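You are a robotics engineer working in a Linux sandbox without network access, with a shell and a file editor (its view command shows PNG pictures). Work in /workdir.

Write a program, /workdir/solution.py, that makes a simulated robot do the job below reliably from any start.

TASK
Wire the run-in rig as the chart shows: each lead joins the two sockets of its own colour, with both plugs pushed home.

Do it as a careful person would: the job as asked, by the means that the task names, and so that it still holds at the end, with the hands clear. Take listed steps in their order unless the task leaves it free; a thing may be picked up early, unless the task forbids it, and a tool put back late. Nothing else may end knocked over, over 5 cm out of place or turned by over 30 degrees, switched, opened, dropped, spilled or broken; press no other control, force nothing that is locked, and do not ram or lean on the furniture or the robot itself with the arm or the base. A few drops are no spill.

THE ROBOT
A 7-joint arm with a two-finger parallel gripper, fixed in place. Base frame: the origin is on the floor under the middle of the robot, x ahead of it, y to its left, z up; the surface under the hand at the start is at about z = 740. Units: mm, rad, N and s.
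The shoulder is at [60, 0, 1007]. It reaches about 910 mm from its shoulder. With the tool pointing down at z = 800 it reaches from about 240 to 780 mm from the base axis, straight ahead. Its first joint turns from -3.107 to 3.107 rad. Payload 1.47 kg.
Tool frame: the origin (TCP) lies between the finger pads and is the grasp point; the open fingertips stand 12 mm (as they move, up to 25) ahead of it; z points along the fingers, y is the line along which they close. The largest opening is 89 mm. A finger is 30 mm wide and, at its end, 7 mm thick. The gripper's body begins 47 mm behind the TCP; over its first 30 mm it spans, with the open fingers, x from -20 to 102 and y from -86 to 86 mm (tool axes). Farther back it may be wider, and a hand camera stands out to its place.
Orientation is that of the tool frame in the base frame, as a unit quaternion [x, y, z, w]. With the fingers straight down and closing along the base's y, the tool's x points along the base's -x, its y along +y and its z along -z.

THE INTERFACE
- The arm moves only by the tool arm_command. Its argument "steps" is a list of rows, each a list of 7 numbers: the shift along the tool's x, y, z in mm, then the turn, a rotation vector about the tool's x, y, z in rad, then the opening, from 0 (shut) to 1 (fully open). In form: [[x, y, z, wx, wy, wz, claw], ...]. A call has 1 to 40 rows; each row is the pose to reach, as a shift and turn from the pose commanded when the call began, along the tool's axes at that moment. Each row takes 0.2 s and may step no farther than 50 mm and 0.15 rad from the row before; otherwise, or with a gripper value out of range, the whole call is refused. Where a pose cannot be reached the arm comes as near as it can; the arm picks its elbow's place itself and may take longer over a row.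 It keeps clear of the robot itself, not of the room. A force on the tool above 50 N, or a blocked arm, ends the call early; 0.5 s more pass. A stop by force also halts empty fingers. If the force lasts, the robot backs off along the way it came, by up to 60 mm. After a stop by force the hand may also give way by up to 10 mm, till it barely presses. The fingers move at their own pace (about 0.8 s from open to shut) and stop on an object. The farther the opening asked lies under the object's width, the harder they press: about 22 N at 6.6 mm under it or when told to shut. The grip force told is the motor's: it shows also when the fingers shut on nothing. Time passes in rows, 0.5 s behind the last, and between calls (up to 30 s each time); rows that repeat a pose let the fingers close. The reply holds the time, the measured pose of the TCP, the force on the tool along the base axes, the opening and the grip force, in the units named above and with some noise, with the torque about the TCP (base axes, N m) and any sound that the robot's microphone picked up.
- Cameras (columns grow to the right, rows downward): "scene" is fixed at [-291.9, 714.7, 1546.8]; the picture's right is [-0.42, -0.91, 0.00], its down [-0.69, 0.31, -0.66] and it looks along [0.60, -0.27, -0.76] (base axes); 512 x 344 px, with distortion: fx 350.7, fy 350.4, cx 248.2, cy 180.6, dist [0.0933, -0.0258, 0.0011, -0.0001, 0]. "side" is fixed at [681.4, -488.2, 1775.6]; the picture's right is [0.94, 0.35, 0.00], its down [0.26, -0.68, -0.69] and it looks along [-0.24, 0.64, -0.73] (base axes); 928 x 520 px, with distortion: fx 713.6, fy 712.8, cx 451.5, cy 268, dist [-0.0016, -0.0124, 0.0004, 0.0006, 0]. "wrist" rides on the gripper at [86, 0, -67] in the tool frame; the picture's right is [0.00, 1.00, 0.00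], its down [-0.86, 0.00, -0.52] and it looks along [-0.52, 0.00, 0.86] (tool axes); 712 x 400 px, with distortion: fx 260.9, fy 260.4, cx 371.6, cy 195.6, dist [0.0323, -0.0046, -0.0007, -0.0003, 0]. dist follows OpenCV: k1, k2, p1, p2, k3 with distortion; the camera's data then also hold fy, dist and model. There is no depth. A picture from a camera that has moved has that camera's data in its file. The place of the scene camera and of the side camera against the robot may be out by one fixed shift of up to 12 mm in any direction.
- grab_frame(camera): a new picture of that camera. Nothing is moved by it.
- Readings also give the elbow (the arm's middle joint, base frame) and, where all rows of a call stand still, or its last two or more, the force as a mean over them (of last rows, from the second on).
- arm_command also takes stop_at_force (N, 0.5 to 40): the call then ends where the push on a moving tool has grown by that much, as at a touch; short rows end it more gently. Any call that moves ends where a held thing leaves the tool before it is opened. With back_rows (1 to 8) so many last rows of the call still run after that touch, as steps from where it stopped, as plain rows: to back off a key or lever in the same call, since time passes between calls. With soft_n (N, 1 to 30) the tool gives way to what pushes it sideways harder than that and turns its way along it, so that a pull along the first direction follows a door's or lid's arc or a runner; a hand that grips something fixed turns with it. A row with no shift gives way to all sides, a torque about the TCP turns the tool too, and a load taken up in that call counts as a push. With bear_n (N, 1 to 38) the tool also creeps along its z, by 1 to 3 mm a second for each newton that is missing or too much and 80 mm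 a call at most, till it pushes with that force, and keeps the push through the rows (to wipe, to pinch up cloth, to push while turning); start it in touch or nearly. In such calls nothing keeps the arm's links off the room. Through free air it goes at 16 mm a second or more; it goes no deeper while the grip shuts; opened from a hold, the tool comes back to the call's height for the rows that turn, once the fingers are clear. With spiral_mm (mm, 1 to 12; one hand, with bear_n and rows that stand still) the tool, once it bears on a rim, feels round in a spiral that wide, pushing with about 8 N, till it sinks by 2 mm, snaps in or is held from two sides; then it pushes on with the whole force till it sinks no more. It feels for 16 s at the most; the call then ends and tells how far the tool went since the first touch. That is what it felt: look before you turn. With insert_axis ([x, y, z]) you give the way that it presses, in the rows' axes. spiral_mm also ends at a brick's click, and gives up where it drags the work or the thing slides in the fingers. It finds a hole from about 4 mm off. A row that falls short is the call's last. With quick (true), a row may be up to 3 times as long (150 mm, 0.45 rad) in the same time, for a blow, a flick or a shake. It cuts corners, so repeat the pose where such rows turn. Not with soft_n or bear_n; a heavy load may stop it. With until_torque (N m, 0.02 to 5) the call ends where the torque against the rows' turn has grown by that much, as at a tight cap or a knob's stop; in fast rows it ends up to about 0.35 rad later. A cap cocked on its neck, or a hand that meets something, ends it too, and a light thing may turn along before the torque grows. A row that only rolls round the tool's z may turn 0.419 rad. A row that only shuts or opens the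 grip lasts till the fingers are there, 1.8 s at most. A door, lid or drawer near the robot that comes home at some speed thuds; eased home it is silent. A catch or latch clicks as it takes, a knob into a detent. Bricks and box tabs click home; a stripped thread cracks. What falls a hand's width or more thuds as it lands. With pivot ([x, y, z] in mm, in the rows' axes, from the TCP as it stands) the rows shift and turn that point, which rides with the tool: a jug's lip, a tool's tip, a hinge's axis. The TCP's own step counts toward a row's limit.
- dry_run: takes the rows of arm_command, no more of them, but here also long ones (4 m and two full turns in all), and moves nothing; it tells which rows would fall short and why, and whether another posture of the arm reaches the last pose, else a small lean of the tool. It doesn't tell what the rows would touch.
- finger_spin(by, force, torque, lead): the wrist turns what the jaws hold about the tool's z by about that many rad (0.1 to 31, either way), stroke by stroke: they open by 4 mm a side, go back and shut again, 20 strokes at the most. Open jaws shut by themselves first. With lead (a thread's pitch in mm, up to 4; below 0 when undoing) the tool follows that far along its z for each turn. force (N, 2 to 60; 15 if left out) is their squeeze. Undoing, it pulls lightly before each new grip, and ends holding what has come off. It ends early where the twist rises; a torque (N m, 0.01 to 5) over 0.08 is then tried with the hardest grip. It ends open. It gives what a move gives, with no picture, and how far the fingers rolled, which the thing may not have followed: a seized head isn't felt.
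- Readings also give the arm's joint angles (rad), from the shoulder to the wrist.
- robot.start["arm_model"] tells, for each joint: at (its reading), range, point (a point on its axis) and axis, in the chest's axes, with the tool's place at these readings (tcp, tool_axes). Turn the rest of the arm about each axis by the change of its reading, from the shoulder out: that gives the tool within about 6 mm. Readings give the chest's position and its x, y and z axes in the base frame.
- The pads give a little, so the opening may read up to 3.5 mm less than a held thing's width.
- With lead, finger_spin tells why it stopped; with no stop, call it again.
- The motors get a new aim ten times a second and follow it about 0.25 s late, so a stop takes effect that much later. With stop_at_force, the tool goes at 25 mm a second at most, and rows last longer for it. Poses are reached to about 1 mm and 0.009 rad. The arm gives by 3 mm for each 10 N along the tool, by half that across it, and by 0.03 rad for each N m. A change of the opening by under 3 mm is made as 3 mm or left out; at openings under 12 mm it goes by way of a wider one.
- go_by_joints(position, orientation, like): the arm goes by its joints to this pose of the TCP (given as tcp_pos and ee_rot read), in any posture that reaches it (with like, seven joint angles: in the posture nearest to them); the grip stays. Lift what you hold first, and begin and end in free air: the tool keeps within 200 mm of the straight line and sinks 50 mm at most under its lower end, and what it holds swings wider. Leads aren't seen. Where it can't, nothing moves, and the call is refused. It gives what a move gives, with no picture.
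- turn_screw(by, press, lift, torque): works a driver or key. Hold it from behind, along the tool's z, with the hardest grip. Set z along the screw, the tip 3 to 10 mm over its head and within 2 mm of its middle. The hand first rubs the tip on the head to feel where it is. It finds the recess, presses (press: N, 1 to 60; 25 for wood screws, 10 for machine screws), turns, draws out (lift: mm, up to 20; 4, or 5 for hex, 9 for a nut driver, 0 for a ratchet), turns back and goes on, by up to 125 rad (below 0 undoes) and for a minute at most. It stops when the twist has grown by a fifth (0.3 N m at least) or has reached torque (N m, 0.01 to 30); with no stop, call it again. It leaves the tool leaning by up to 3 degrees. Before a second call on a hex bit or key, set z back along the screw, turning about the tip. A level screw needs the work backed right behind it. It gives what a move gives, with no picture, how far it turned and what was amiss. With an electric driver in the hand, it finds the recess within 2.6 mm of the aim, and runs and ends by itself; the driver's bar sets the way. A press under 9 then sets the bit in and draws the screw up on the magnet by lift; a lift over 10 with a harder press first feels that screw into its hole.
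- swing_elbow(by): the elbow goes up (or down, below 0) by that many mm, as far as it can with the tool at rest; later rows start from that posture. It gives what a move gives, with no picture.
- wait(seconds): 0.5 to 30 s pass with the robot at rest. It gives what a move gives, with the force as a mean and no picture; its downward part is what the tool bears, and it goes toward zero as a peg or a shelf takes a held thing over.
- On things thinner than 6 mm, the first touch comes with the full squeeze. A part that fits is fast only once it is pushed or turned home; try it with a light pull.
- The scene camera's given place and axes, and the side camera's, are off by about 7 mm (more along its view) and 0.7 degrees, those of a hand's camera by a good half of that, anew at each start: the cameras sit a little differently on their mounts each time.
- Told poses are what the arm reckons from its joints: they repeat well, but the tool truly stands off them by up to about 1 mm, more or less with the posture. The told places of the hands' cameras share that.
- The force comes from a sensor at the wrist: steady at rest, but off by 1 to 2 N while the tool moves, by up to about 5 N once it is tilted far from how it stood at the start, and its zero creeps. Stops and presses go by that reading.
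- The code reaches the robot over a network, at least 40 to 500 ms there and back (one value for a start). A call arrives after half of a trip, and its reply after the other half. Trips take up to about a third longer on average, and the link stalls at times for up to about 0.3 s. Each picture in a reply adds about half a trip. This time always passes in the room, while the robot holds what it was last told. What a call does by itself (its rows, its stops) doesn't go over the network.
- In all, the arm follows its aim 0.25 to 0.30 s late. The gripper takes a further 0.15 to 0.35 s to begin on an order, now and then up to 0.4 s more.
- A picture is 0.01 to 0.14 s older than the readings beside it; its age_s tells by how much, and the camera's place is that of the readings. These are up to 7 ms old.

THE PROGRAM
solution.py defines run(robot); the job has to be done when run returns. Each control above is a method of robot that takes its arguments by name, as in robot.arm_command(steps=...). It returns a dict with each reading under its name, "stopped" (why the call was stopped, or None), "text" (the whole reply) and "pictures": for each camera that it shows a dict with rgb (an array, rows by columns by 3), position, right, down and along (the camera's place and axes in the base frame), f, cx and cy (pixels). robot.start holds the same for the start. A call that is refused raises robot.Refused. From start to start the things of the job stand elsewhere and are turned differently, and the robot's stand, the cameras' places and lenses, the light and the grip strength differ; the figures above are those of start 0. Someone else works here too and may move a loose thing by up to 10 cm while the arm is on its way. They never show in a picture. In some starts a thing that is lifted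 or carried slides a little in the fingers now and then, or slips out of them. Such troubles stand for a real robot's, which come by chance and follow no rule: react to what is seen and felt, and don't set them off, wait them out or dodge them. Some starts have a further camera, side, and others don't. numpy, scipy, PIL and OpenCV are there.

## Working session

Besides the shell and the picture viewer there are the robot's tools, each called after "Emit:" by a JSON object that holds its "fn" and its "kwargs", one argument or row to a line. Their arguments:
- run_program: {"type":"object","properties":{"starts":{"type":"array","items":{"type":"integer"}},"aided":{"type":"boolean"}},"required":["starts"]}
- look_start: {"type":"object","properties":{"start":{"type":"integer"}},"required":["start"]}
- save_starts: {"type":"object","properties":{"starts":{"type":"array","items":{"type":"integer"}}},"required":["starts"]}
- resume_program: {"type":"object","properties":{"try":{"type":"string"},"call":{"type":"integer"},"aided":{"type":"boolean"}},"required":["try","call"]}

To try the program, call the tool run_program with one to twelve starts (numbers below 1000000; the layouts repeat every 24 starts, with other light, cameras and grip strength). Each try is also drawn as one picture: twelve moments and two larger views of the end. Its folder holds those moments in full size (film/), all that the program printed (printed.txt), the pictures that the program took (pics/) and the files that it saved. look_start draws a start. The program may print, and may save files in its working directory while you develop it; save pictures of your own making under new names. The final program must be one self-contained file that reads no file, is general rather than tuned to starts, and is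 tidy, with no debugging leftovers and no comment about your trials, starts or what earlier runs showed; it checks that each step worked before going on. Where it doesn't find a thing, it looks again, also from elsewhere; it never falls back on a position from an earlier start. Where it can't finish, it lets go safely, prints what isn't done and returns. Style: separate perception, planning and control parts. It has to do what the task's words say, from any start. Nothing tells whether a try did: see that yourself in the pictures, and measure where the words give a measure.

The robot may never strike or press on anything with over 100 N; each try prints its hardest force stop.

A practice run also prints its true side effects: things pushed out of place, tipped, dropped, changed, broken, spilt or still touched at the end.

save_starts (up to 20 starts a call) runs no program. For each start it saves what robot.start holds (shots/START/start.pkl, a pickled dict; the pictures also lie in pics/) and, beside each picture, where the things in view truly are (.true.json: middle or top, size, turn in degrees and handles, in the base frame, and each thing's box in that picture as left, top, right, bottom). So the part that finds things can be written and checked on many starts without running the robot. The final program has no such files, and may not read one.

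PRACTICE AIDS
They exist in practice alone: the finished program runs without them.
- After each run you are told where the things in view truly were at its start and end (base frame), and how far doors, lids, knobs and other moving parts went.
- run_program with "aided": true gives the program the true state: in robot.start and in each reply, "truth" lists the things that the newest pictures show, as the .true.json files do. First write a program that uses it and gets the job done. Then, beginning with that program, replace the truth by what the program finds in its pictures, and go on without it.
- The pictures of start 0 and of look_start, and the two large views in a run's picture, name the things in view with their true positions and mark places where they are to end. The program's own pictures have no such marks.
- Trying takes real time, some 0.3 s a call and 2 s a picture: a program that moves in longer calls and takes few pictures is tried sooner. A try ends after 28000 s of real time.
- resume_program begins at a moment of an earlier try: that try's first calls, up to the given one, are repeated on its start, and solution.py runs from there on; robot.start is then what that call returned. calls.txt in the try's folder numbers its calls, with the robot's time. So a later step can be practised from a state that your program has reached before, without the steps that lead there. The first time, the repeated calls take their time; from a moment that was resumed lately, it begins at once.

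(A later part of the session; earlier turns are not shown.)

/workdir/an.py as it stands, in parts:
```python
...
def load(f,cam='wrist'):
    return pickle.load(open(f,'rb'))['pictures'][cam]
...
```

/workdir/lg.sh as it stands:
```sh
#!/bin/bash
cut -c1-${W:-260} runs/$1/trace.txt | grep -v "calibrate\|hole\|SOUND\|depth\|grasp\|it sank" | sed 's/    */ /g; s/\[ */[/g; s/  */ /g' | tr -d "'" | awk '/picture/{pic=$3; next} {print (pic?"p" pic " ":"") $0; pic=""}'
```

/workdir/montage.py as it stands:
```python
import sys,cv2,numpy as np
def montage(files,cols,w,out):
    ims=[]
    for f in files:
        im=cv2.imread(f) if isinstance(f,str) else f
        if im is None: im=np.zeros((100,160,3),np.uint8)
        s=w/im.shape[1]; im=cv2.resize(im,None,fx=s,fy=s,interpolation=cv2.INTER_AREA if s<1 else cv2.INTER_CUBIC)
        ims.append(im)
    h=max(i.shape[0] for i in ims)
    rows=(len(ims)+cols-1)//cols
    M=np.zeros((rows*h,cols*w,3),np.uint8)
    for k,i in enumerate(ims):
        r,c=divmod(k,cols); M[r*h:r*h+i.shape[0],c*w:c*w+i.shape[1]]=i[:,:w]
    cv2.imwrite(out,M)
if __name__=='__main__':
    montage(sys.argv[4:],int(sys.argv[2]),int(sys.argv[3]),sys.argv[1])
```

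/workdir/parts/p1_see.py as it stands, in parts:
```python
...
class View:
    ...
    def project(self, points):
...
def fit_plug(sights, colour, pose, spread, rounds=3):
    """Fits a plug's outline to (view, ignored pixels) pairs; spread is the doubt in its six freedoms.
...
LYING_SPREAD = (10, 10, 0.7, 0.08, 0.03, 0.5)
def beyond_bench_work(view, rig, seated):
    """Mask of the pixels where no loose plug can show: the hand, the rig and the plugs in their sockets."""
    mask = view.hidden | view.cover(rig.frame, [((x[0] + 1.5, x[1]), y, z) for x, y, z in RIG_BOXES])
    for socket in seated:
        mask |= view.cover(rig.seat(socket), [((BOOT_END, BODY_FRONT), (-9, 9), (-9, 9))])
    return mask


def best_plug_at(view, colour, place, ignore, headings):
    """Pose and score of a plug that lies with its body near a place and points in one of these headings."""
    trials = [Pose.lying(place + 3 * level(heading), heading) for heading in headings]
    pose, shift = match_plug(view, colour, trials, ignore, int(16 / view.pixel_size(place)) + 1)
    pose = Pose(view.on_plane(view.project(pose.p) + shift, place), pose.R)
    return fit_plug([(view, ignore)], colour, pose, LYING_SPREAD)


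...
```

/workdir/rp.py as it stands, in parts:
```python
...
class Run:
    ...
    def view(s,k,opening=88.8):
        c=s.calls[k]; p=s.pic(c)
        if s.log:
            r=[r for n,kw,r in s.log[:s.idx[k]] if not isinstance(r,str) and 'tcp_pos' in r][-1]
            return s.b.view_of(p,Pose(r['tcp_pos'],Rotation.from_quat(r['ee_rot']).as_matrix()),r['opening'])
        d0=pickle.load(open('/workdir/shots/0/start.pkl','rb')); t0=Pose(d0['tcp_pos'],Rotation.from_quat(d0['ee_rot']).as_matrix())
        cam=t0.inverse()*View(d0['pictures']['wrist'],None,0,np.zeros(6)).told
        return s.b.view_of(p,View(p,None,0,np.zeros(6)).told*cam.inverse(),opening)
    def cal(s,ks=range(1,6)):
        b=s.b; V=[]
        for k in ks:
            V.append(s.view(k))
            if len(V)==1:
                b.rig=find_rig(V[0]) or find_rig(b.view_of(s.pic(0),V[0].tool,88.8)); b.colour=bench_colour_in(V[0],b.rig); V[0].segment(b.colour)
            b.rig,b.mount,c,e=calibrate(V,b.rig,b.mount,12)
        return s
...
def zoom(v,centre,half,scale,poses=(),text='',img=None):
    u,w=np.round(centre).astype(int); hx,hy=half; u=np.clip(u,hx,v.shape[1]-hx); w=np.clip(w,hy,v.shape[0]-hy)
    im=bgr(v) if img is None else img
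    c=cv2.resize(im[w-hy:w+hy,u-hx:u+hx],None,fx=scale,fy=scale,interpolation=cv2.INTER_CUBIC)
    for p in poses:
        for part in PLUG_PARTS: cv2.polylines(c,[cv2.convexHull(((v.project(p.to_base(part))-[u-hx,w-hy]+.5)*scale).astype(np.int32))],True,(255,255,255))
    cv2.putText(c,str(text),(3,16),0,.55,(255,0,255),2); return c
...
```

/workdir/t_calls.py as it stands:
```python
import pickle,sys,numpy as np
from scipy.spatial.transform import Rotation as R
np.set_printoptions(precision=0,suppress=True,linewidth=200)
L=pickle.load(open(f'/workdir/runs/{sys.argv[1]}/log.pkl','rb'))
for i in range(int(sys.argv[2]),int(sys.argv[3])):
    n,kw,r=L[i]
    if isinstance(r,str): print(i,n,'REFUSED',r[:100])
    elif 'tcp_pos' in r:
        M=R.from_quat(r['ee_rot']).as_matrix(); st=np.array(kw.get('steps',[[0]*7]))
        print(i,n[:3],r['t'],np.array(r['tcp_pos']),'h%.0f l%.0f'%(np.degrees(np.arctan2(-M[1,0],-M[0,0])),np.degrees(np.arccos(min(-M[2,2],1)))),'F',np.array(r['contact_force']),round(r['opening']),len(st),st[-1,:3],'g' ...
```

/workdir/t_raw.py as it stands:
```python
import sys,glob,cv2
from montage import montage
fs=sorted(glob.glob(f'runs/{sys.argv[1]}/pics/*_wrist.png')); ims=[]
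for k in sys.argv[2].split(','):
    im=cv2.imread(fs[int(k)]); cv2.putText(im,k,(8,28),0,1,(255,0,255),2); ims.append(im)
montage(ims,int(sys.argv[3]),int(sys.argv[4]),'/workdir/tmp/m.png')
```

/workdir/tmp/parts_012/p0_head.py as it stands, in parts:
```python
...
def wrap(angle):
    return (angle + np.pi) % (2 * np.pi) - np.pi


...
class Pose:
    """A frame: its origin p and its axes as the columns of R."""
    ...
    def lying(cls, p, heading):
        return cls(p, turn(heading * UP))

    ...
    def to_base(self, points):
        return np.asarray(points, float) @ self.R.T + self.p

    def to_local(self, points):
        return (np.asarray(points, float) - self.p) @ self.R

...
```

View /workdir/tmp/m.png

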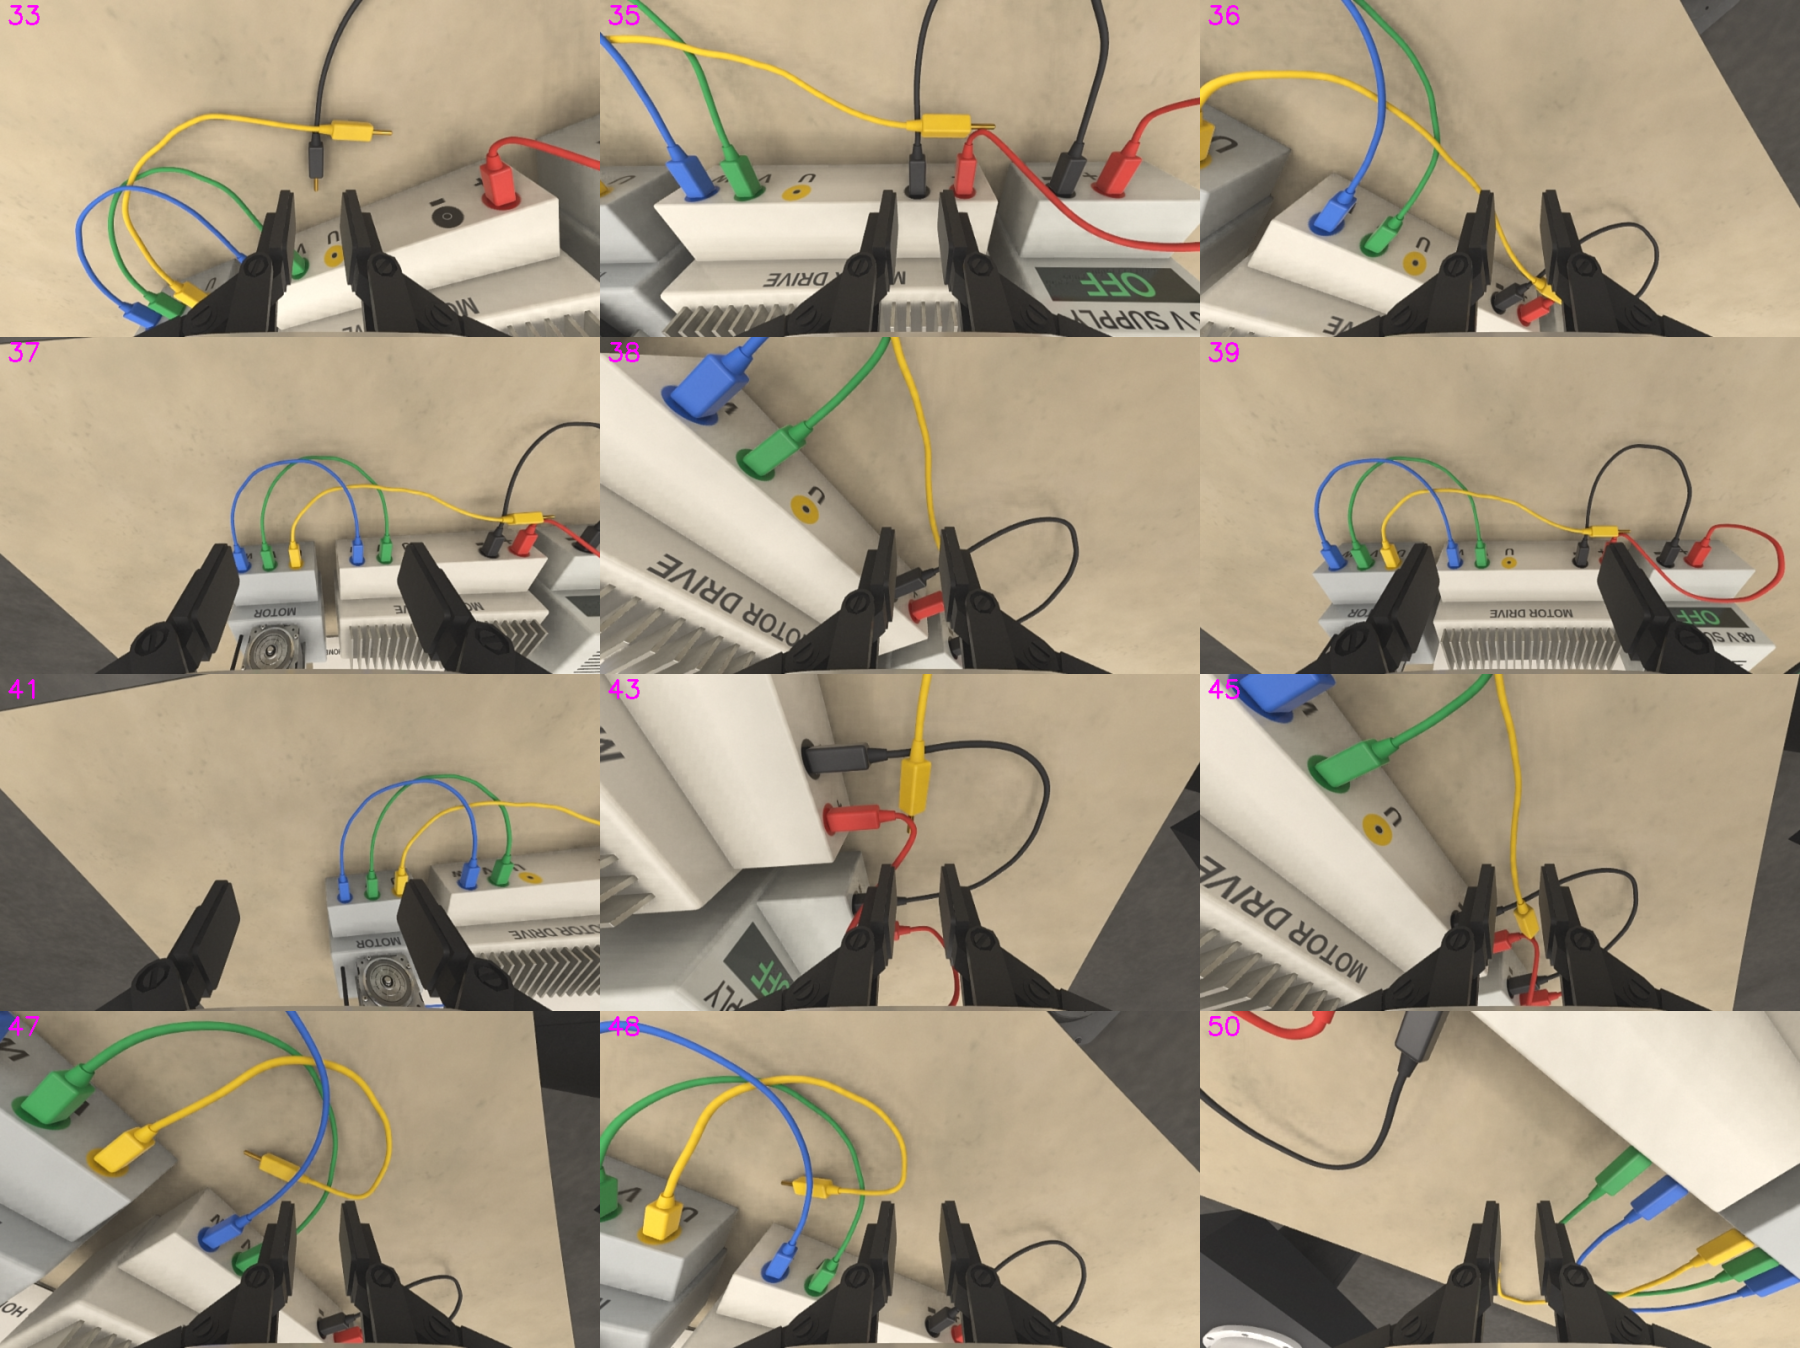

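```bash
cd /workdir && sed -i 's/def cal(s,ks=range(1,6))/def cal(s,ks=None)/; s/        b=s.b; V=\[\]/        b=s.b; V=[]; ks=ks or range(1,7 if s.dir.split("\/")[-1]>="013" else 6)/' rp.py && cat > t_miss.py <<'E'
from rp import *
r=Run('015_start76').cal(); b=r.b; b.seated={4,5,6,7,8,9}
ims=[]
for k in (29,35,43):
    v=r.view(k); ig=beyond_bench_work(v,b.rig,b.seated)
    p0=Pose.lying(b.rig.frame.to_base([-29,153.7,6.5]),b.rig.heading+np.radians(22))
    pose,score=best_plug_at(v,'black',p0.p,ig,np.radians(np.arange(0,360,12)))
    print(k,b.rig.frame.to_local(pose.p),np.degrees(wrap(pose.heading-b.rig.heading)),score)
    pose,score=fit_plug([(v,ig)],'black',p0,LYING_SPREAD)
    print(k,b.rig.frame.to_local(pose.p),np.degrees(wrap(pose.heading-b.rig.heading)),score)
    m=(v.maps['black']*255).astype(np.uint8); m=cv2.cvtColor(m,cv2.COLOR_GRAY2BGR); m[ig,2]=128
    ims+=[zoom(v,v.project(p0.p),(60,60),4,[pose]),zoom(v,v.project(p0.p),(60,60),4,[pose],img=m)]
montage(ims,4,400,'tmp/m.png')
E
python3 t_miss.py; W=220 ./lg.sh 015_start77 | awk '{t=($1 ~ /^p/)?$2:$1} t>560 && t<770' | grep -v " gap \| pin " | cut -c1-130 | head -50
```

```text
29 [-29.65 153.88   6.39] 23.84300720503016 0.0
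29 [-29.59 153.88   6.36] 23.80009320012997 0.0
35 [-28.79 153.94   7.15] 23.655435287131564 0.8061833827868264
35 [-28.78 153.94   7.14] 23.65719919053092 0.8061833827868264
43 [-38.66 148.11   6.49] -153.66240099096774 0.37097053152076553
43 [-30.14 152.41   6.56] 26.626788818617722 0.6132771814814676
 573.2 by joints [0.719, 0.264, 0.37, 1.765, -0.099, 1.131, -2.798]
p34  575.4 loose *bla [-96. 180.9 6.7] h-1 0.96 ; kept 1
 575.4 pick (body, set 8, 26.0, 1.5, lean 0, direct, , 0.0 0.0 0.0, [0. -2.9])
 584.0 shut 13.2
p36  607.1 loose ; kept 1
 607.1 MOVE (green, [-64.8 -165.4 7.1] h-7, 0.98, 8) []
 607.1 pick (body, set 8, 26.0, 5.3, lean 0, direct, , 11.5 11.5 12.0, [0. 2.9])
 622.7 by joints [0.672, 0.36, -0.298, 1.625, 0.108, 1.175, 2.829]
p37  624.9 loose *gre [-63.5 -166. 6.6] h-7 0.59 ; kept 0
 624.9 pick (cord, set 108, 26.0, 0.8, lean 0, STAGE, , 3.8 11.0 12.0, [-1. 3.])
p38  636.4 loose ; kept 1
 644.0 shut 3.1
 644.0 set down [-180. -160. 6.5] h65
 653.0 STOP call 202 force [0.6, 4.3, 0.8] 3.1
p39  663.9 loose ; kept 0
p40  672.6 loose *gre [-48.5 -167. 6.5] h-13 0.51 ; kept 0
 672.6 search green True
 672.6 MOVE (green, [-48.5 -167. 6.5] h-13, 0.51, 8) []
 672.6 pick (cord, set 120, 26.0, 0.8, lean 0, STAGE, , 7.1 13.9 13.9, [0. 2.9])
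p41  678.8 loose ; kept 1
 686.5 shut 2.7
 686.5 set down [-180. -100. 6.5] h65
 695.0 STOP call 217 force [-0.1, 2.0, 0.7] 2.3
p42  703.3 loose *gre [-103.3 -100.4 6.5] h38 0.80 ; kept 0
 703.3 MOVE (green, [-103.3 -100.4 6.5] h38, 0.80, 8) []
 703.3 pick (cord, set 89, 26.0, 0.8, lean 0, STAGE, , 7.0 13.8 13.8, [0. 1.7])
p43  713.5 loose *gre [-102.8 -100. 6.5] h38 0.58 ; kept 0
 713.5 pick (cord, set 89, 26.0, 0.8, lean 0, STAGE, , 8.5 15.3 15.3, [0. 1.7])
 719.7 STOP call 226 force [-0.9, 0.0, 1.3] 24.4
 721.9 shut 3.1
 721.9 set down [-140. 20. 6.5] h-30
 738.8 STOP call 228 force [3.3, 0.9, 0.2] 3.1
 738.8 SHORT call 228
 743.4 STOP call 230 force [-0.7, -0.6, 1.9] 3.1
p44  750.1 loose *gre [-119.5 2.1 6.9] h-7 0.86 ; kept 0
 750.1 MOVE (green, [-119.5 2.1 6.9] h-7, 0.86, 8) []
 750.1 pick (body, set 8, 26.0, 1.5, lean 0, direct, , 1.2 1.2 1.3, [-0.4 3. ])
 754.2 SHORT call 234
 757.3 SHORT call 236
 760.7 SHORT call 238
 764.0 SHORT call 240
 765.2 SHORT call 241
 766.4 SHORT call 242
 766.4 SETBACK could not get over a plug
 766.4 MOVE (green, [-119.5 2.1 6.9] h-7, 0.86, 8) []
 766.4 pick (body, set 22, 26.0, 1.5, lean 0, direct, , 1.1 3.6 3.7, [-0.4 3. ])
 768.4 SHORT call 243
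 769.5 SHORT call 244
```

View /workdir/tmp/m.png

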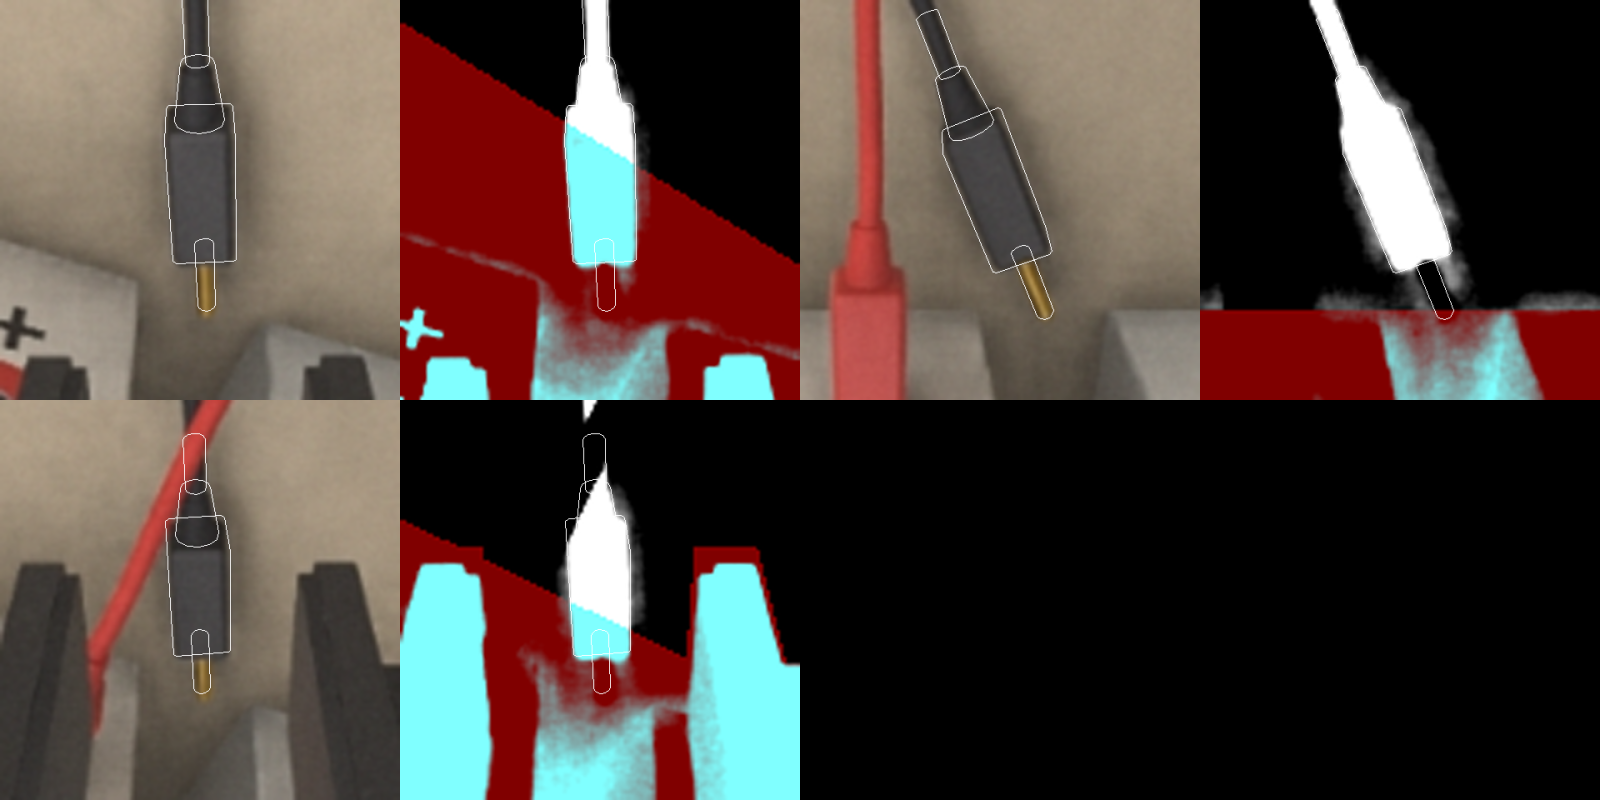

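```bash
cd /workdir && W=330 ./lg.sh 015_start77 | awk '{t=($1 ~ /^p/)?$2:$1} t<470' | grep -v " gap \| pin \|by joints\|SHORT\|shut\|SPIRAL" | cut -c1-200 | head -60; python3 t_raw.py 015_start77 1,13,16,17,19,20,23,37,40 3 600
```

```text
p6  43.0 loose *red [-183.2 318.1 6.6] h10 0.99 | *red [-163.2 204. 6.6] h10 0.99 | *bla [-60.7 181.1 6.5] h-0 0.99 | *bla [-60.1 297.1 6.5] h0 0.98 | *yel [-115.4 -121. 6.5] h-10 0.98 | *yel [-99.1 -
 43.0 loose *red [-162.8 204.3 6.8] h10 0.99 | *bla [-60.6 297.2 6.6] h0 0.99 | *bla [-60.5 181.6 6.6] h-0 0.99 ; kept 7
 43.0 loose *bla [-59.8 181.6 6.7] h-0 0.98 | *bla [-60.4 297.1 7.2] h-1 0.94 | *yel [-114.8 -120.9 6.8] h-9 0.99 | *yel [-98.4 -6.3 6.5] h-8 0.74 | *gre [-65.8 -164.1 6.6] h-7 0.98 | *blu [-77.2 -280
 43.0 loose *yel [-97.9 -5.9 6.8] h-8 0.99 | *yel [-114.6 -120.5 7.1] h-9 0.99 | *gre [-65.7 -163.3 6.7] h-6 0.98 | *gre [-53.1 -48.1 6.5] h-6 0.98 | *blu [-77. -279.1 7.4] h28 0.99 ; kept 5
 43.0 loose *yel [-98.5 -6.3 7.8] h-8 0.98 | *yel [-114.9 -119.9 8. ] h-10 0.98 | *gre [-53.3 -48. 6.7] h-6 0.99 | *gre [-66.2 -162.9 6.9] h-6 0.98 ; kept 6
 43.0 loose *yel [-114.9 -120.6 6.9] h-9 0.99 | *gre [-65.9 -163.1 6.6] h-7 0.99 | *blu [-76.9 -280.1 6.6] h23 0.99 | *blu [-32.1 -387.3 6.6] h21 0.99 ; kept 6
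 43.0 MOVE (yellow, [-114.9 -120.6 6.9] h-9, 0.99, 7) [yel>gre, yel>bla]
 43.0 pick (body, set 8, 26.0, 1.5, lean 0, direct, , 0.0 0.0 0.5, [0. 3.])
p7  89.1 loose *yel [-98.6 -5.9 7.1] h-9 0.99 | *yel [-114.8 -120.8 6.9] h-9 0.99 ; kept 8
 89.1 pick (body, set 8, 26.0, 1.5, lean 0, direct, , 0.0 0.0 0.0, [-0. 3.])
p9  123.1 loose *yel [-93.5 -3.3 7. ] h31 0.98 | *gre [-53.6 -48.1 7.3] h-6 0.99 | *gre [-64.8 -163.7 6.6] h-8 0.78 | *blu [-76.9 -279.4 7.8] h25 0.99 | *blu [-32.3 -385.7 8.1] h26 0.98 ; kept 4
 123.1 MOVE (red, [-162.8 204.3 6.8] h10, 0.99, 2) [yel>gre, yel>bla]
 123.1 pick (body, set 8, 26.0, 1.5, lean 0, direct, , 0.0 0.0 0.4, [-0.6 3. ])
p10  138.1 loose *red [-162.9 204.5 6.8] h10 0.99 | *red [-183. 318.5 6.9] h9 0.99 ; kept 7
 138.1 pick (body, set 8, 26.0, 1.5, lean 0, direct, , 0.0 0.0 0.4, [-0.6 3. ])
p12  174.3 loose *bla [-59.7 181.6 6.8] h0 0.95 | *bla [-59.7 297.3 6.9] h0 0.92 | *yel [-93.1 -2.4 7.9] h31 0.99 | *gre [-53. -47.8 6.8] h-6 0.98 ; kept 4
 174.3 MOVE (red, [-183. 318.5 6.9] h9, 0.74, 0) [yel>gre, yel>bla]
 174.3 pick (body, set 15, 26.0, 1.5, lean 0, direct, , 0.0 0.9 1.4, [0. -2.7])
p13  197.3 loose *red [-180. 319. 7.2] h73 0.98 ; kept 7
 197.3 pick (end, set 5, 26.0, 5.3, lean 0, STAGE, , 1.0 6.0 7.0, [0. 2.4])
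p14  215.9 loose *red [-179.4 319.1 6.9] h73 0.99 ; kept 7
 215.9 pick (body, set 8, 26.0, 5.3, lean 0, direct, , 1.0 1.0 1.6, [0. 2.4])
p16  258.1 loose *bla [-60. 182. 7.2] h-1 0.96 | *bla [-59.7 297.5 7.1] h0 0.96 ; kept 5
 258.1 MOVE (blue, [-32.3 -385.7 8.1] h26, 0.98, 9) [yel>gre, yel>bla]
 258.1 pick (body, set 8, 26.0, 1.5, lean 6, direct, , 0.0 0.0 0.5, [0.1 2. ])
 276.4 SETBACK could not get over a plug
 276.4 MOVE (blue, [-76.9 -279.4 7.8] h25, 0.99, 9) [yel>gre, yel>bla]
 276.4 pick (body, set 8, 26.0, 1.5, lean 0, direct, , 0.0 0.0 0.0, [0. 2.2])
p17  279.9 loose *blu [-76.5 -280.3 6.9] h23 1.00 | *blu [-32.2 -387.3 6.9] h23 0.99 ; kept 5
 279.9 pick (body, set 8, 26.0, 1.5, lean 0, direct, , 0.0 0.0 0.0, [0. 2.2])
p19  312.1 loose *gre [-53.7 -48.3 7.3] h-4 0.98 | *gre [-65.9 -163.3 7. ] h-6 0.83 | *blu [-30.4 -386.5 6.9] h-10 0.99 ; kept 3
 312.1 MOVE (green, [-53.7 -48.3 7.3] h-4, 0.98, 5) [yel>gre, yel>bla]
 312.1 pick (body, set 8, 26.0, 1.5, lean 0, direct, , 0.0 0.0 0.0, [-0.1 3. ])
p20  323.9 loose *gre [-52.9 -48. 6.8] h-6 0.99 | *gre [-65.8 -163.4 6.8] h-6 0.98 ; kept 4
 323.9 pick (body, set 8, 26.0, 1.5, lean 0, direct, , 0.0 0.0 0.0, [-0.2 3. ])
p22  356.7 loose *gre [-64.8 -165.5 7.1] h-7 0.99 ; kept 4
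 356.7 MOVE (blue, [-30.4 -386.5 6.9] h-10, 0.99, 6) [yel>gre, yel>bla]
 356.7 pick (body, set 8, 26.0, 1.5, lean 6, direct, , 0.0 0.0 0.5, [0. 2.7])
p23  370.9 loose *blu [-30.1 -387. 6.9] h-11 1.00 ; kept 4
 370.9 pick (body, set 8, 26.0, 1.5, lean 6, direct, , 0.0 0.0 0.5, [0. 2.7])
p25  414.8 loose *gre [-64.8 -166. 7. ] h-7 0.98 ; kept 3
 414.8 MOVE (yellow, [-93.1 -2.4 7.9] h31, 0.59, 4) [yel>gre, yel>bla]
 414.8 pick (body, set 8, 26.0, 5.3, lean 0, direct, , 2.5 2.5 2.5, [0. 2.5])
p26  425.3 loose *yel [-111.2 -4.1 6.7] h40 0.99 ; kept 3
 425.3 pick (body, set 8, 26.0, 1.5, lean 0, direct, , 0.0 0.0 0.0, [0. 2.4])
p28  462.0 loose *gre [-64.8 -165.4 7.1] h-7 0.98 ; kept 2
 462.0 MOVE (black, [-60. 182. 7.2] h-1, 0.96, 3) []
 462.0 pick (body, set 8, 26.0, 1.5, lean 0, direct, , 0.0 0.0 0.4, [-0.7 3. ])
```

View /workdir/tmp/m.png

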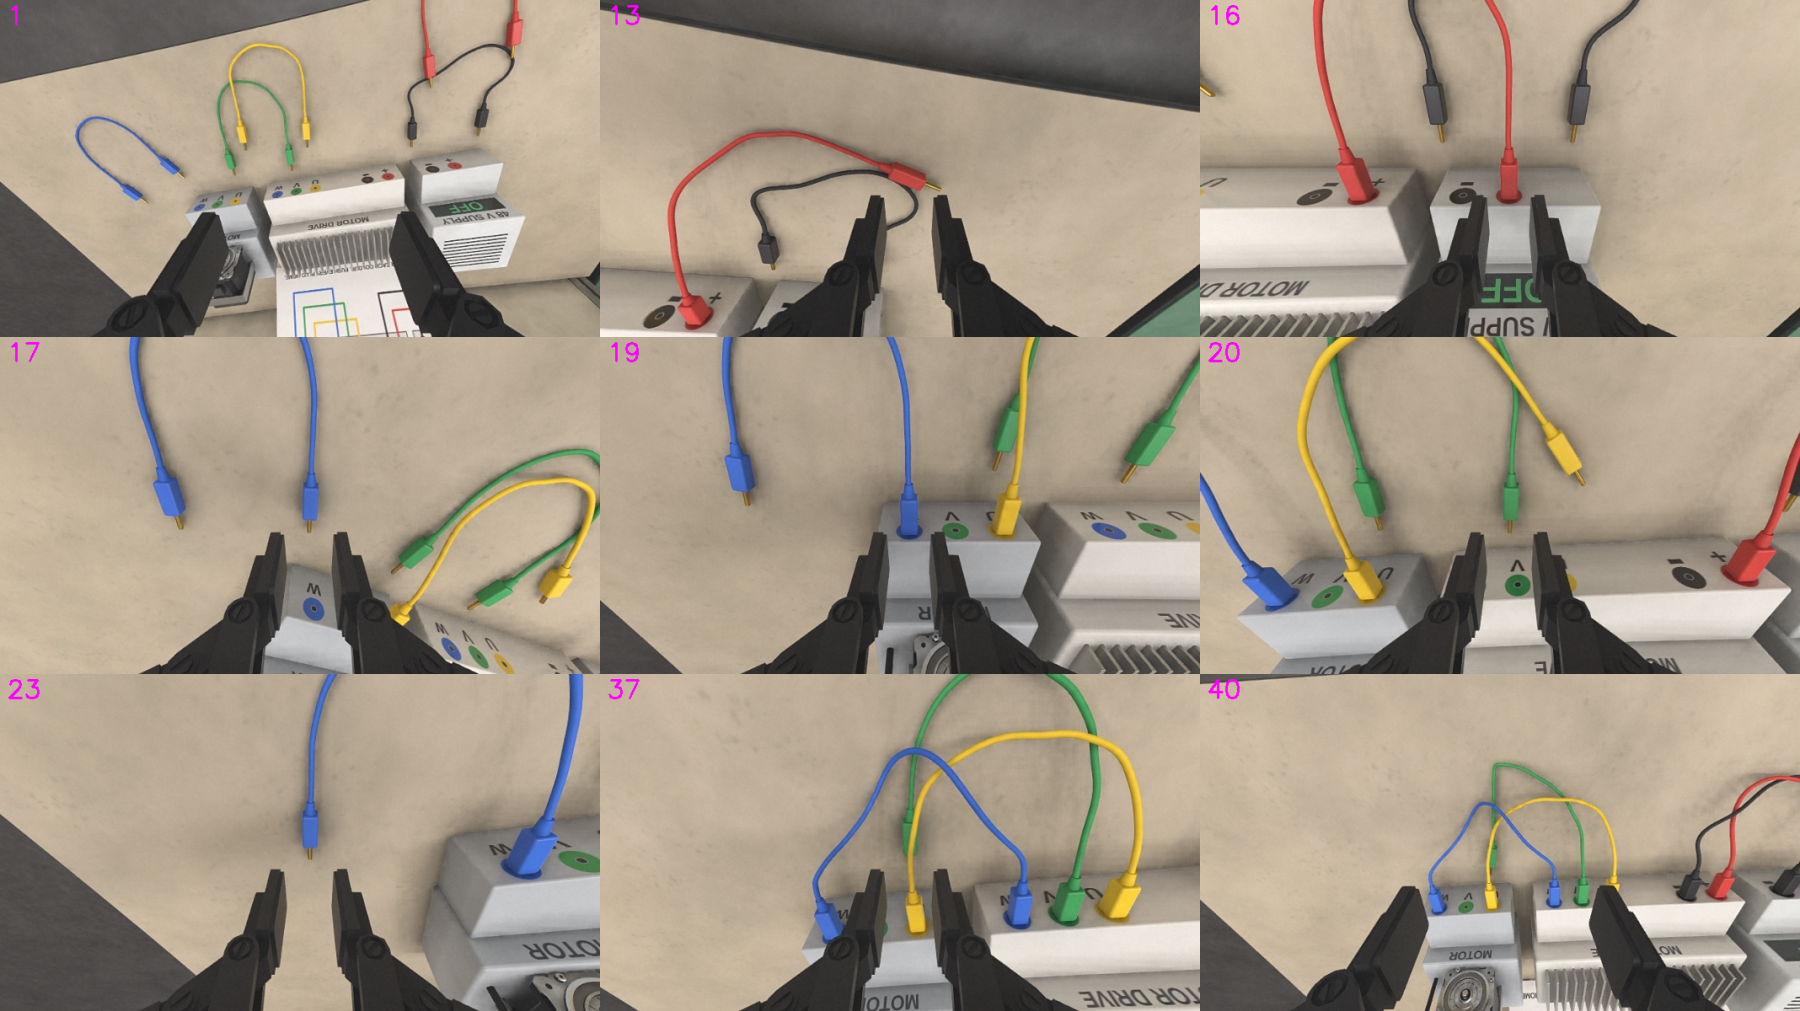

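```bash
cd /workdir && sed -n 262,272p runs/015_start80/calls.txt | cut -c1-200; cat > solution.py <<'E'
def run(robot):
    def show(tag, r):
        print(tag, r["t"], r["tcp_pos"], r["contact_force"], r["opening"], r["grasp_force"], r["stopped"])
    show("start", robot.start)
    for o in (22, 18, 15, 12, 9, 6, 3, 0):
        r = robot.arm_command(steps=[[0, 0, 0, 0, 0, 0, o / 88.8]] * 2)
        show(o, r)
        if o in (12, 6, 0):
            robot.grab_frame(camera="wrist")
E
```

```text
262 714.1 s arm_command
263 716.5 s arm_command
264 716.6 s grab_frame
265 719.0 s arm_command
266 721.8 s arm_command
267 723.1 s arm_command
268 724.9 s arm_command
269 728.6 s arm_command
270 730.5 s arm_command
271 730.5 s grab_frame
272 737.1 s arm_command
```

Emit:
{"fn": "resume_program", "kwargs": {
  "try": "015_start80",
  "call": 266
}}

```text
start 80: the program ran to its end; ended at 737 s after 11 calls; force stops 0; side effects: ri green lead b is still touched; ri black lead is still touched; ri green lead is still touched; picture: runs/016_start80/film.png
truly, at the start (base frame, mm): red lead middle [89.0, 590.0, 743.0]; red plug middle [126.0, 695.0, 746.0], turned -50.0 degrees; red plug middle [200.0, 606.0, 746.0], turned -50.0 degrees; black lead middle [211.0, 431.0, 743.0]; black plug middle [254.0, 535.0, 746.0], turned -53.0 degrees; black plug middle [323.0, 442.0, 746.0], turned -53.0 degrees; yellow lead middle [355.0, 291.0, 743.0]; yellow plug middle [354.0, 402.0, 746.0], turned -28.0 degrees; yellow plug middle [456.0, 346.0, 746.0], turned -33.0 degrees; green lead middle [383.0, 275.0, 744.0]; green plug middle [400.0, 385.0, 746.0], turned -39.0 degrees; green plug middle [489.0, 311.0, 746.0], turned -41.0 degrees; blue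 lead middle [564.0, 173.0, 743.0]; blue plug middle [552.0, 284.0, 746.0], turned -25.0 degrees; blue plug middle [657.0, 235.0, 746.0], turned -25.0 degrees
truly, at the end (base frame, mm): red lead middle [289.0, 507.0, 781.0]; red plug middle [317.0, 614.0, 786.0], turned -45.0 degrees; red plug middle [398.0, 533.0, 786.0], turned -45.0 degrees; black lead middle [343.0, 477.0, 767.0]; black plug middle [343.0, 588.0, 786.0], turned -45.0 degrees; black plug middle [424.0, 506.0, 786.0], turned -45.0 degrees; yellow lead middle [485.0, 317.0, 775.0]; yellow plug middle [493.0, 437.0, 786.0], turned -45.0 degrees; yellow plug middle [605.0, 325.0, 786.0], turned -45.0 degrees; green lead middle [401.0, 401.0, 759.0]; green plug middle [519.0, 411.0, 786.0], turned -46.0 degrees; green plug middle [392.0, 457.0, 752.0], turned 66.0 degrees; blue lead middle [537.0, 267.0, 772.0]; blue plug middle [545.0, 385.0, 786.0], turned -45.0 degrees; blue plug middle [657.0, 273.0, 786.0], turned -45.0 degrees
start 721.8 [373.9, 422.4, 770.9] [0.5, 0.5, -0.1] 27.0 0.0 None
22 723.2 [373.9, 422.6, 771.2] [0.0, 0.4, -0.1] 22.0 0.5 None
18 724.4 [373.9, 422.7, 771.3] [0.1, 0.5, -0.2] 18.2 1.7 None
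15 726.0 [374.1, 422.6, 771.5] [0.2, 0.3, -0.2] 15.6 3.5 None
12 727.0 [374.2, 422.6, 771.1] [0.4, 0.4, -0.2] 14.1 5.6 None
9 728.6 [374.2, 422.6, 772.4] [0.1, -0.8, 2.6] 8.7 1.5 None
6 730.0 [374.9, 422.5, 772.6] [1.1, -0.4, 3.0] 4.2 6.7 None
3 731.2 [374.8, 422.5, 772.6] [1.1, -0.2, 2.9] 4.2 7.1 None
0 737.0 [374.8, 422.6, 772.6] [1.2, -0.1, 2.8] 4.2 7.2 None
```

```bash
cd /workdir && cat > solution.py <<'E'
def run(robot):
    def show(tag, r):
        print(tag, r["t"], r["tcp_pos"], r["contact_force"], r["opening"], r["grasp_force"], r["stopped"])
    show("start", robot.start)
    for o in (6,):
        r = robot.arm_command(steps=[[0, 0, 0, 0, 0, 0, o / 88.8]] * 4)
        show(o, r)
        robot.grab_frame(camera="wrist")
E
```

```text
(no output)
```

Emit:
{"fn": "resume_program", "kwargs": {
  "try": "015_start80",
  "call": 266
}}

```text
start 80: the program ran to its end; ended at 723 s after 2 calls; force stops 1, the hardest at 96 N; side effects: ri black lead is still touched; ri green lead is still touched; picture: runs/017_start80/film.png
truly, at the start (base frame, mm): red lead middle [89.0, 590.0, 743.0]; red plug middle [126.0, 695.0, 746.0], turned -50.0 degrees; red plug middle [200.0, 606.0, 746.0], turned -50.0 degrees; black lead middle [211.0, 431.0, 743.0]; black plug middle [254.0, 535.0, 746.0], turned -53.0 degrees; black plug middle [323.0, 442.0, 746.0], turned -53.0 degrees; yellow lead middle [355.0, 291.0, 743.0]; yellow plug middle [354.0, 402.0, 746.0], turned -28.0 degrees; yellow plug middle [456.0, 346.0, 746.0], turned -33.0 degrees; green lead middle [383.0, 275.0, 744.0]; green plug middle [400.0, 385.0, 746.0], turned -39.0 degrees; green plug middle [489.0, 311.0, 746.0], turned -41.0 degrees; blue lead middle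 [564.0, 173.0, 743.0]; blue plug middle [552.0, 284.0, 746.0], turned -25.0 degrees; blue plug middle [657.0, 235.0, 746.0], turned -25.0 degrees
truly, at the end (base frame, mm): red lead middle [289.0, 507.0, 781.0]; red plug middle [317.0, 614.0, 786.0], turned -45.0 degrees; red plug middle [398.0, 533.0, 786.0], turned -45.0 degrees; black lead middle [345.0, 478.0, 767.0]; black plug middle [343.0, 588.0, 786.0], turned -45.0 degrees; black plug middle [424.0, 506.0, 786.0], turned -45.0 degrees; yellow lead middle [485.0, 317.0, 775.0]; yellow plug middle [493.0, 437.0, 786.0], turned -45.0 degrees; yellow plug middle [605.0, 325.0, 786.0], turned -45.0 degrees; green lead middle [403.0, 396.0, 762.0]; green plug middle [519.0, 411.0, 786.0], turned -45.0 degrees; green plug middle [405.0, 444.0, 748.0], turned 57.0 degrees; blue lead middle [537.0, 267.0, 772.0]; blue plug middle [545.0, 385.0, 786.0], turned -45.0 degrees; blue plug middle [657.0, 273.0, 786.0], turned -45.0 degrees
start 721.8 [373.9, 422.4, 770.9] [0.5, 0.5, -0.1] 27.0 0.0 None
6 723.1 [380.7, 420.8, 777.6] [-0.1, 0.4, 0.3] 6.1 0.2 stopped in row 1: the force on the tool passed its limit at 96 N (the readings are from after the stop); the commanded pose is now the measured one
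```

```bash
cd /workdir && sed -i 's/for o in (6,)/for o in (0,)/' solution.py
```

```text
(no output)
```

Emit:
{"fn": "resume_program", "kwargs": {
  "try": "015_start80",
  "call": 266
}}

```text
start 80: the program ran to its end; ended at 723 s after 2 calls; force stops 1, the hardest at 96 N; side effects: ri black lead is still touched; ri green lead is still touched; picture: runs/018_start80/film.png
truly, at the start (base frame, mm): red lead middle [89.0, 590.0, 743.0]; red plug middle [126.0, 695.0, 746.0], turned -50.0 degrees; red plug middle [200.0, 606.0, 746.0], turned -50.0 degrees; black lead middle [211.0, 431.0, 743.0]; black plug middle [254.0, 535.0, 746.0], turned -53.0 degrees; black plug middle [323.0, 442.0, 746.0], turned -53.0 degrees; yellow lead middle [355.0, 291.0, 743.0]; yellow plug middle [354.0, 402.0, 746.0], turned -28.0 degrees; yellow plug middle [456.0, 346.0, 746.0], turned -33.0 degrees; green lead middle [383.0, 275.0, 744.0]; green plug middle [400.0, 385.0, 746.0], turned -39.0 degrees; green plug middle [489.0, 311.0, 746.0], turned -41.0 degrees; blue lead middle [564.0, 173.0, 743.0]; blue plug middle [552.0, 284.0, 746.0], turned -25.0 degrees; blue plug middle [657.0, 235.0, 746.0], turned -25.0 degrees
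truly, at the end (base frame, mm): red lead middle [289.0, 507.0, 781.0]; red plug middle [317.0, 614.0, 786.0], turned -45.0 degrees; red plug middle [398.0, 533.0, 786.0], turned -45.0 degrees; black lead middle [347.0, 477.0, 767.0]; black plug middle [343.0, 588.0, 786.0], turned -45.0 degrees; black plug middle [424.0, 506.0, 786.0], turned -45.0 degrees; yellow lead middle [485.0, 317.0, 775.0]; yellow plug middle [493.0, 437.0, 786.0], turned -45.0 degrees; yellow plug middle [605.0, 325.0, 786.0], turned -45.0 degrees; green lead middle [405.0, 393.0, 759.0]; green plug middle [519.0, 411.0, 786.0], turned -45.0 degrees; green plug middle [406.0, 443.0, 751.0], turned 62.0 degrees; blue lead middle [537.0, 267.0, 772.0]; blue plug middle [545.0, 385.0, 786.0], turned -45.0 degrees; blue plug middle [657.0, 273.0, 786.0], turned -45.0 degrees
start 721.8 [373.9, 422.4, 770.9] [0.5, 0.5, -0.1] 27.0 0.0 None
0 723.1 [378.3, 422.9, 778.1] [-2.1, 1.5, -0.1] 3.0 28.0 stopped in row 1: the force on the tool passed its limit at 96 N (the readings are from after the stop); the commanded pose is now the measured one
```

```bash
cd /workdir && cat > solution.py <<'E'
def run(robot):
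    def show(tag, r):
        print(tag, r["t"], r["tcp_pos"], r["contact_force"], r["opening"], r["grasp_force"], r["stopped"])
    show("start", robot.start)
    r = robot.arm_command(steps=[[0, 0, 0, 0, 0, 0, o / 88.8] for o in (22, 18.8, 15.6, 12.4, 9.2, 6, 6, 6)])
    show(6, r)
E
```

```text
(no output)
```

Emit:
{"fn": "resume_program", "kwargs": {
  "try": "015_start80",
  "call": 266
}}

```text
start 80: the program ran to its end; ended at 730 s after 1 calls; force stops 0; side effects: ri green lead b is still touched; ri black lead is still touched; ri green lead is still touched; picture: runs/019_start80/film.png
truly, at the start (base frame, mm): red lead middle [89.0, 590.0, 743.0]; red plug middle [126.0, 695.0, 746.0], turned -50.0 degrees; red plug middle [200.0, 606.0, 746.0], turned -50.0 degrees; black lead middle [211.0, 431.0, 743.0]; black plug middle [254.0, 535.0, 746.0], turned -53.0 degrees; black plug middle [323.0, 442.0, 746.0], turned -53.0 degrees; yellow lead middle [355.0, 291.0, 743.0]; yellow plug middle [354.0, 402.0, 746.0], turned -28.0 degrees; yellow plug middle [456.0, 346.0, 746.0], turned -33.0 degrees; green lead middle [383.0, 275.0, 744.0]; green plug middle [400.0, 385.0, 746.0], turned -39.0 degrees; green plug middle [489.0, 311.0, 746.0], turned -41.0 degrees; blue lead middle [564.0, 173.0, 743.0]; blue plug middle [552.0, 284.0, 746.0], turned -25.0 degrees; blue plug middle [657.0, 235.0, 746.0], turned -25.0 degrees
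truly, at the end (base frame, mm): red lead middle [289.0, 507.0, 781.0]; red plug middle [317.0, 614.0, 786.0], turned -45.0 degrees; red plug middle [398.0, 533.0, 786.0], turned -45.0 degrees; black lead middle [343.0, 478.0, 767.0]; black plug middle [343.0, 588.0, 786.0], turned -45.0 degrees; black plug middle [424.0, 506.0, 786.0], turned -45.0 degrees; yellow lead middle [485.0, 317.0, 775.0]; yellow plug middle [493.0, 437.0, 786.0], turned -45.0 degrees; yellow plug middle [605.0, 325.0, 786.0], turned -45.0 degrees; green lead middle [401.0, 401.0, 759.0]; green plug middle [519.0, 411.0, 786.0], turned -46.0 degrees; green plug middle [394.0, 457.0, 750.0], turned 58.0 degrees; blue lead middle [537.0, 267.0, 772.0]; blue plug middle [545.0, 385.0, 786.0], turned -45.0 degrees; blue plug middle [657.0, 273.0, 786.0], turned -45.0 degrees
start 721.8 [373.9, 422.4, 770.9] [0.5, 0.5, -0.1] 27.0 0.0 None
6 729.8 [374.6, 421.9, 772.4] [1.4, -0.8, 2.1] 5.3 1.3 None
```

```bash
cd /workdir && python3 t_calls.py 015_start82 74 87 | cut -c1-150; python3 t_calls.py 015_start82 326 337 | cut -c1-150; python3 - <<'E'
import pickle,glob,numpy as np
R=[]
for d in sorted(glob.glob('/workdir/runs/01[125]*')):
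    L=pickle.load(open(d+'/log.pkl','rb'))
    J=np.array([r['joint angles'] for n,k,r in L if isinstance(r,dict) and 'joint angles' in r])
    print(d[-11:],'j1 %.2f..%.2f'%(J[:,0].min(),J[:,0].max()),'j2min %.2f'%J[:,1].min(),'j3 %.2f..%.2f'%(J[:,2].min(),J[:,2].max()))
E
```

```text
74 arm 237.8 [412. 251. 836.] h26 l0 F [-0. -0.  0.] 27 8 [100.   5. 119.] g None J [2.0, 0.5, -1.4, 2.3, 0.7, 0.9, 2.8]  
76 arm 241.3 [413. 252. 816.] h24 l0 F [ 0. -0.  0.] 27 2 [-2.  1. 20.] g None J [1.9, 0.5, -1.3, 2.3, 0.7, 0.8, 2.8]  
77 arm 244.4 [413. 252. 766.] h24 l0 F [-0. -0.  0.] 27 8 [-0.  0. 50.] g 5 J [1.8, 0.6, -1.1, 2.3, 0.9, 0.7, 2.7]  
78 arm 246.6 [413. 253. 766.] h24 l0 F [-0. -0.  0.] 3 4 [0. 0. 0.] g None J [1.8, 0.6, -1.1, 2.3, 0.9, 0.7, 2.7]  
79 arm 253.7 [346. 205. 784.] h45 l0 F [0. 0. 0.] 3 4 [ 80. -18. -18.] g 7 J [2.2, 0.4, -1.5, 2.6, 0.7, 0.6, 2.5]  
80 arm 255.3 [346. 205. 768.] h45 l0 F [ 0. -1.  0.] 3 1 [ 0.  0. 17.] g 4 J [2.1, 0.4, -1.4, 2.6, 0.7, 0.6, 2.5]  
81 arm 257.4 [346. 205. 768.] h45 l0 F [-0. -1.  0.] 24 4 [0. 0. 0.] g None J [2.1, 0.4, -1.4, 2.6, 0.7, 0.6, 2.5]  
82 arm 261.7 [347. 205. 856.] h45 l0 F [-0. -0.  0.] 24 2 [  0.   0. -87.] g 8 J [2.6, 0.5, -2.0, 2.6, 0.6, 0.9, 2.5]  
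84 arm 270.6 [347. 204. 955.] h45 l0 F [-0. -0. -0.] 24 3 [   0.    0. -100.] g 8 J [2.8, 0.6, -2.3, 2.4, 0.5, 1.2, 2.6]  
85 arm 273.8 [638.  94. 836.] h49 l0 F [ 0. -0.  0.] 27 12 [-129. -283.  118.] g None J [2.6, -0.7, -2.3, 1.7, -0.6, 1.0, 2.8]  
326 arm 959.4 [460.  98. 767.] h15 l0 F [0. 0. 0.] 3 1 [ 0.  0. 19.] g 4 J [0.5, 0.2, -0.2, 2.5, 0.1, 0.5, 3.1]  
327 arm 961.7 [460.  98. 767.] h15 l0 F [0. 0. 0.] 24 4 [0. 0. 0.] g None J [0.5, 0.2, -0.2, 2.5, 0.1, 0.5, 3.1]  
328 arm 966.0 [460.  97. 855.] h15 l0 F [-0.  0.  0.] 24 2 [  0.   0. -88.] g 8 J [2.0, 0.1, -1.7, 2.4, 0.2, 0.8, 3.0]  
330 arm 972.7 [459.  98. 956.] h15 l0 F [-0.  0.  0.] 24 3 [   0.    0. -100.] g 8 J [2.2, 0.4, -2.1, 2.3, 0.4, 1.1, 2.8]  
331 arm 976.0 [501. 115. 840.] h65 l0 F [-0.  0.  0.] 27 12 [-44.   6. 115.] g None J [2.4, -0.3, -2.1, 2.3, -0.3, 0.8, 2.5]  
333 arm 979.1 [499. 115. 821.] h65 l0 F [-0.  0.  0.] 27 2 [ 1.  1. 20.] g None J [2.4, -0.3, -2.1, 2.3, -0.4, 0.7, 2.6]  
334 arm 982.2 [500. 115. 771.] h65 l0 F [-0.  0.  0.] 27 8 [ 0. -0. 50.] g 5 J [2.5, -0.5, -2.3, 2.3, -0.6, 0.6, 2.7]  
335 arm 984.5 [500. 114. 771.] h65 l0 F [0. 0. 2.] 14 4 [0. 0. 0.] g None J [2.5, -0.4, -2.3, 2.3, -0.6, 0.6, 2.7]  
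336 arm 988.6 [496. 112. 840.] h65 l0 F [-0.  0.  0.] 14 5 [  4.   1. -69.] g 7 J [2.3, -0.3, -2.1, 2.3, -0.3, 0.8, 2.5]  
011_start10 j1 -0.41..1.48 j2min -0.20 j3 -0.97..1.31
011_start11 j1 -2.07..2.44 j2min -0.89 j3 -1.91..2.10
011_start24 j1 -0.35..2.15 j2min -0.14 j3 -1.23..1.15
011_start25 j1 -0.68..2.22 j2min -0.06 j3 -1.29..1.75
011_start26 j1 -1.22..2.79 j2min -0.76 j3 -2.14..1.94
011_start31 j1 -0.41..2.50 j2min -0.36 j3 -1.83..0.95
/011_start8 j1 -0.03..2.26 j2min -0.84 j3 -1.53..0.91
/011_start9 j1 0.51..2.07 j2min -0.40 j3 -1.05..1.11
012_start48 j1 -0.35..1.88 j2min -0.43 j3 -1.07..1.15
012_start49 j1 -0.46..2.33 j2min -0.35 j3 -1.29..1.44
012_start50 j1 -0.29..2.78 j2min -0.58 j3 -2.07..0.39
012_start51 j1 -0.89..1.75 j2min -0.46 j3 -0.97..1.76
012_start52 j1 -0.24..2.84 j2min -0.78 j3 -2.15..1.26Traceback (most recent call last):
  File "<stdin>", line 4, in <module>
FileNotFoundError: [Errno 2] No such file or directory: '/workdir/runs/012_start53/log.pkl'
```

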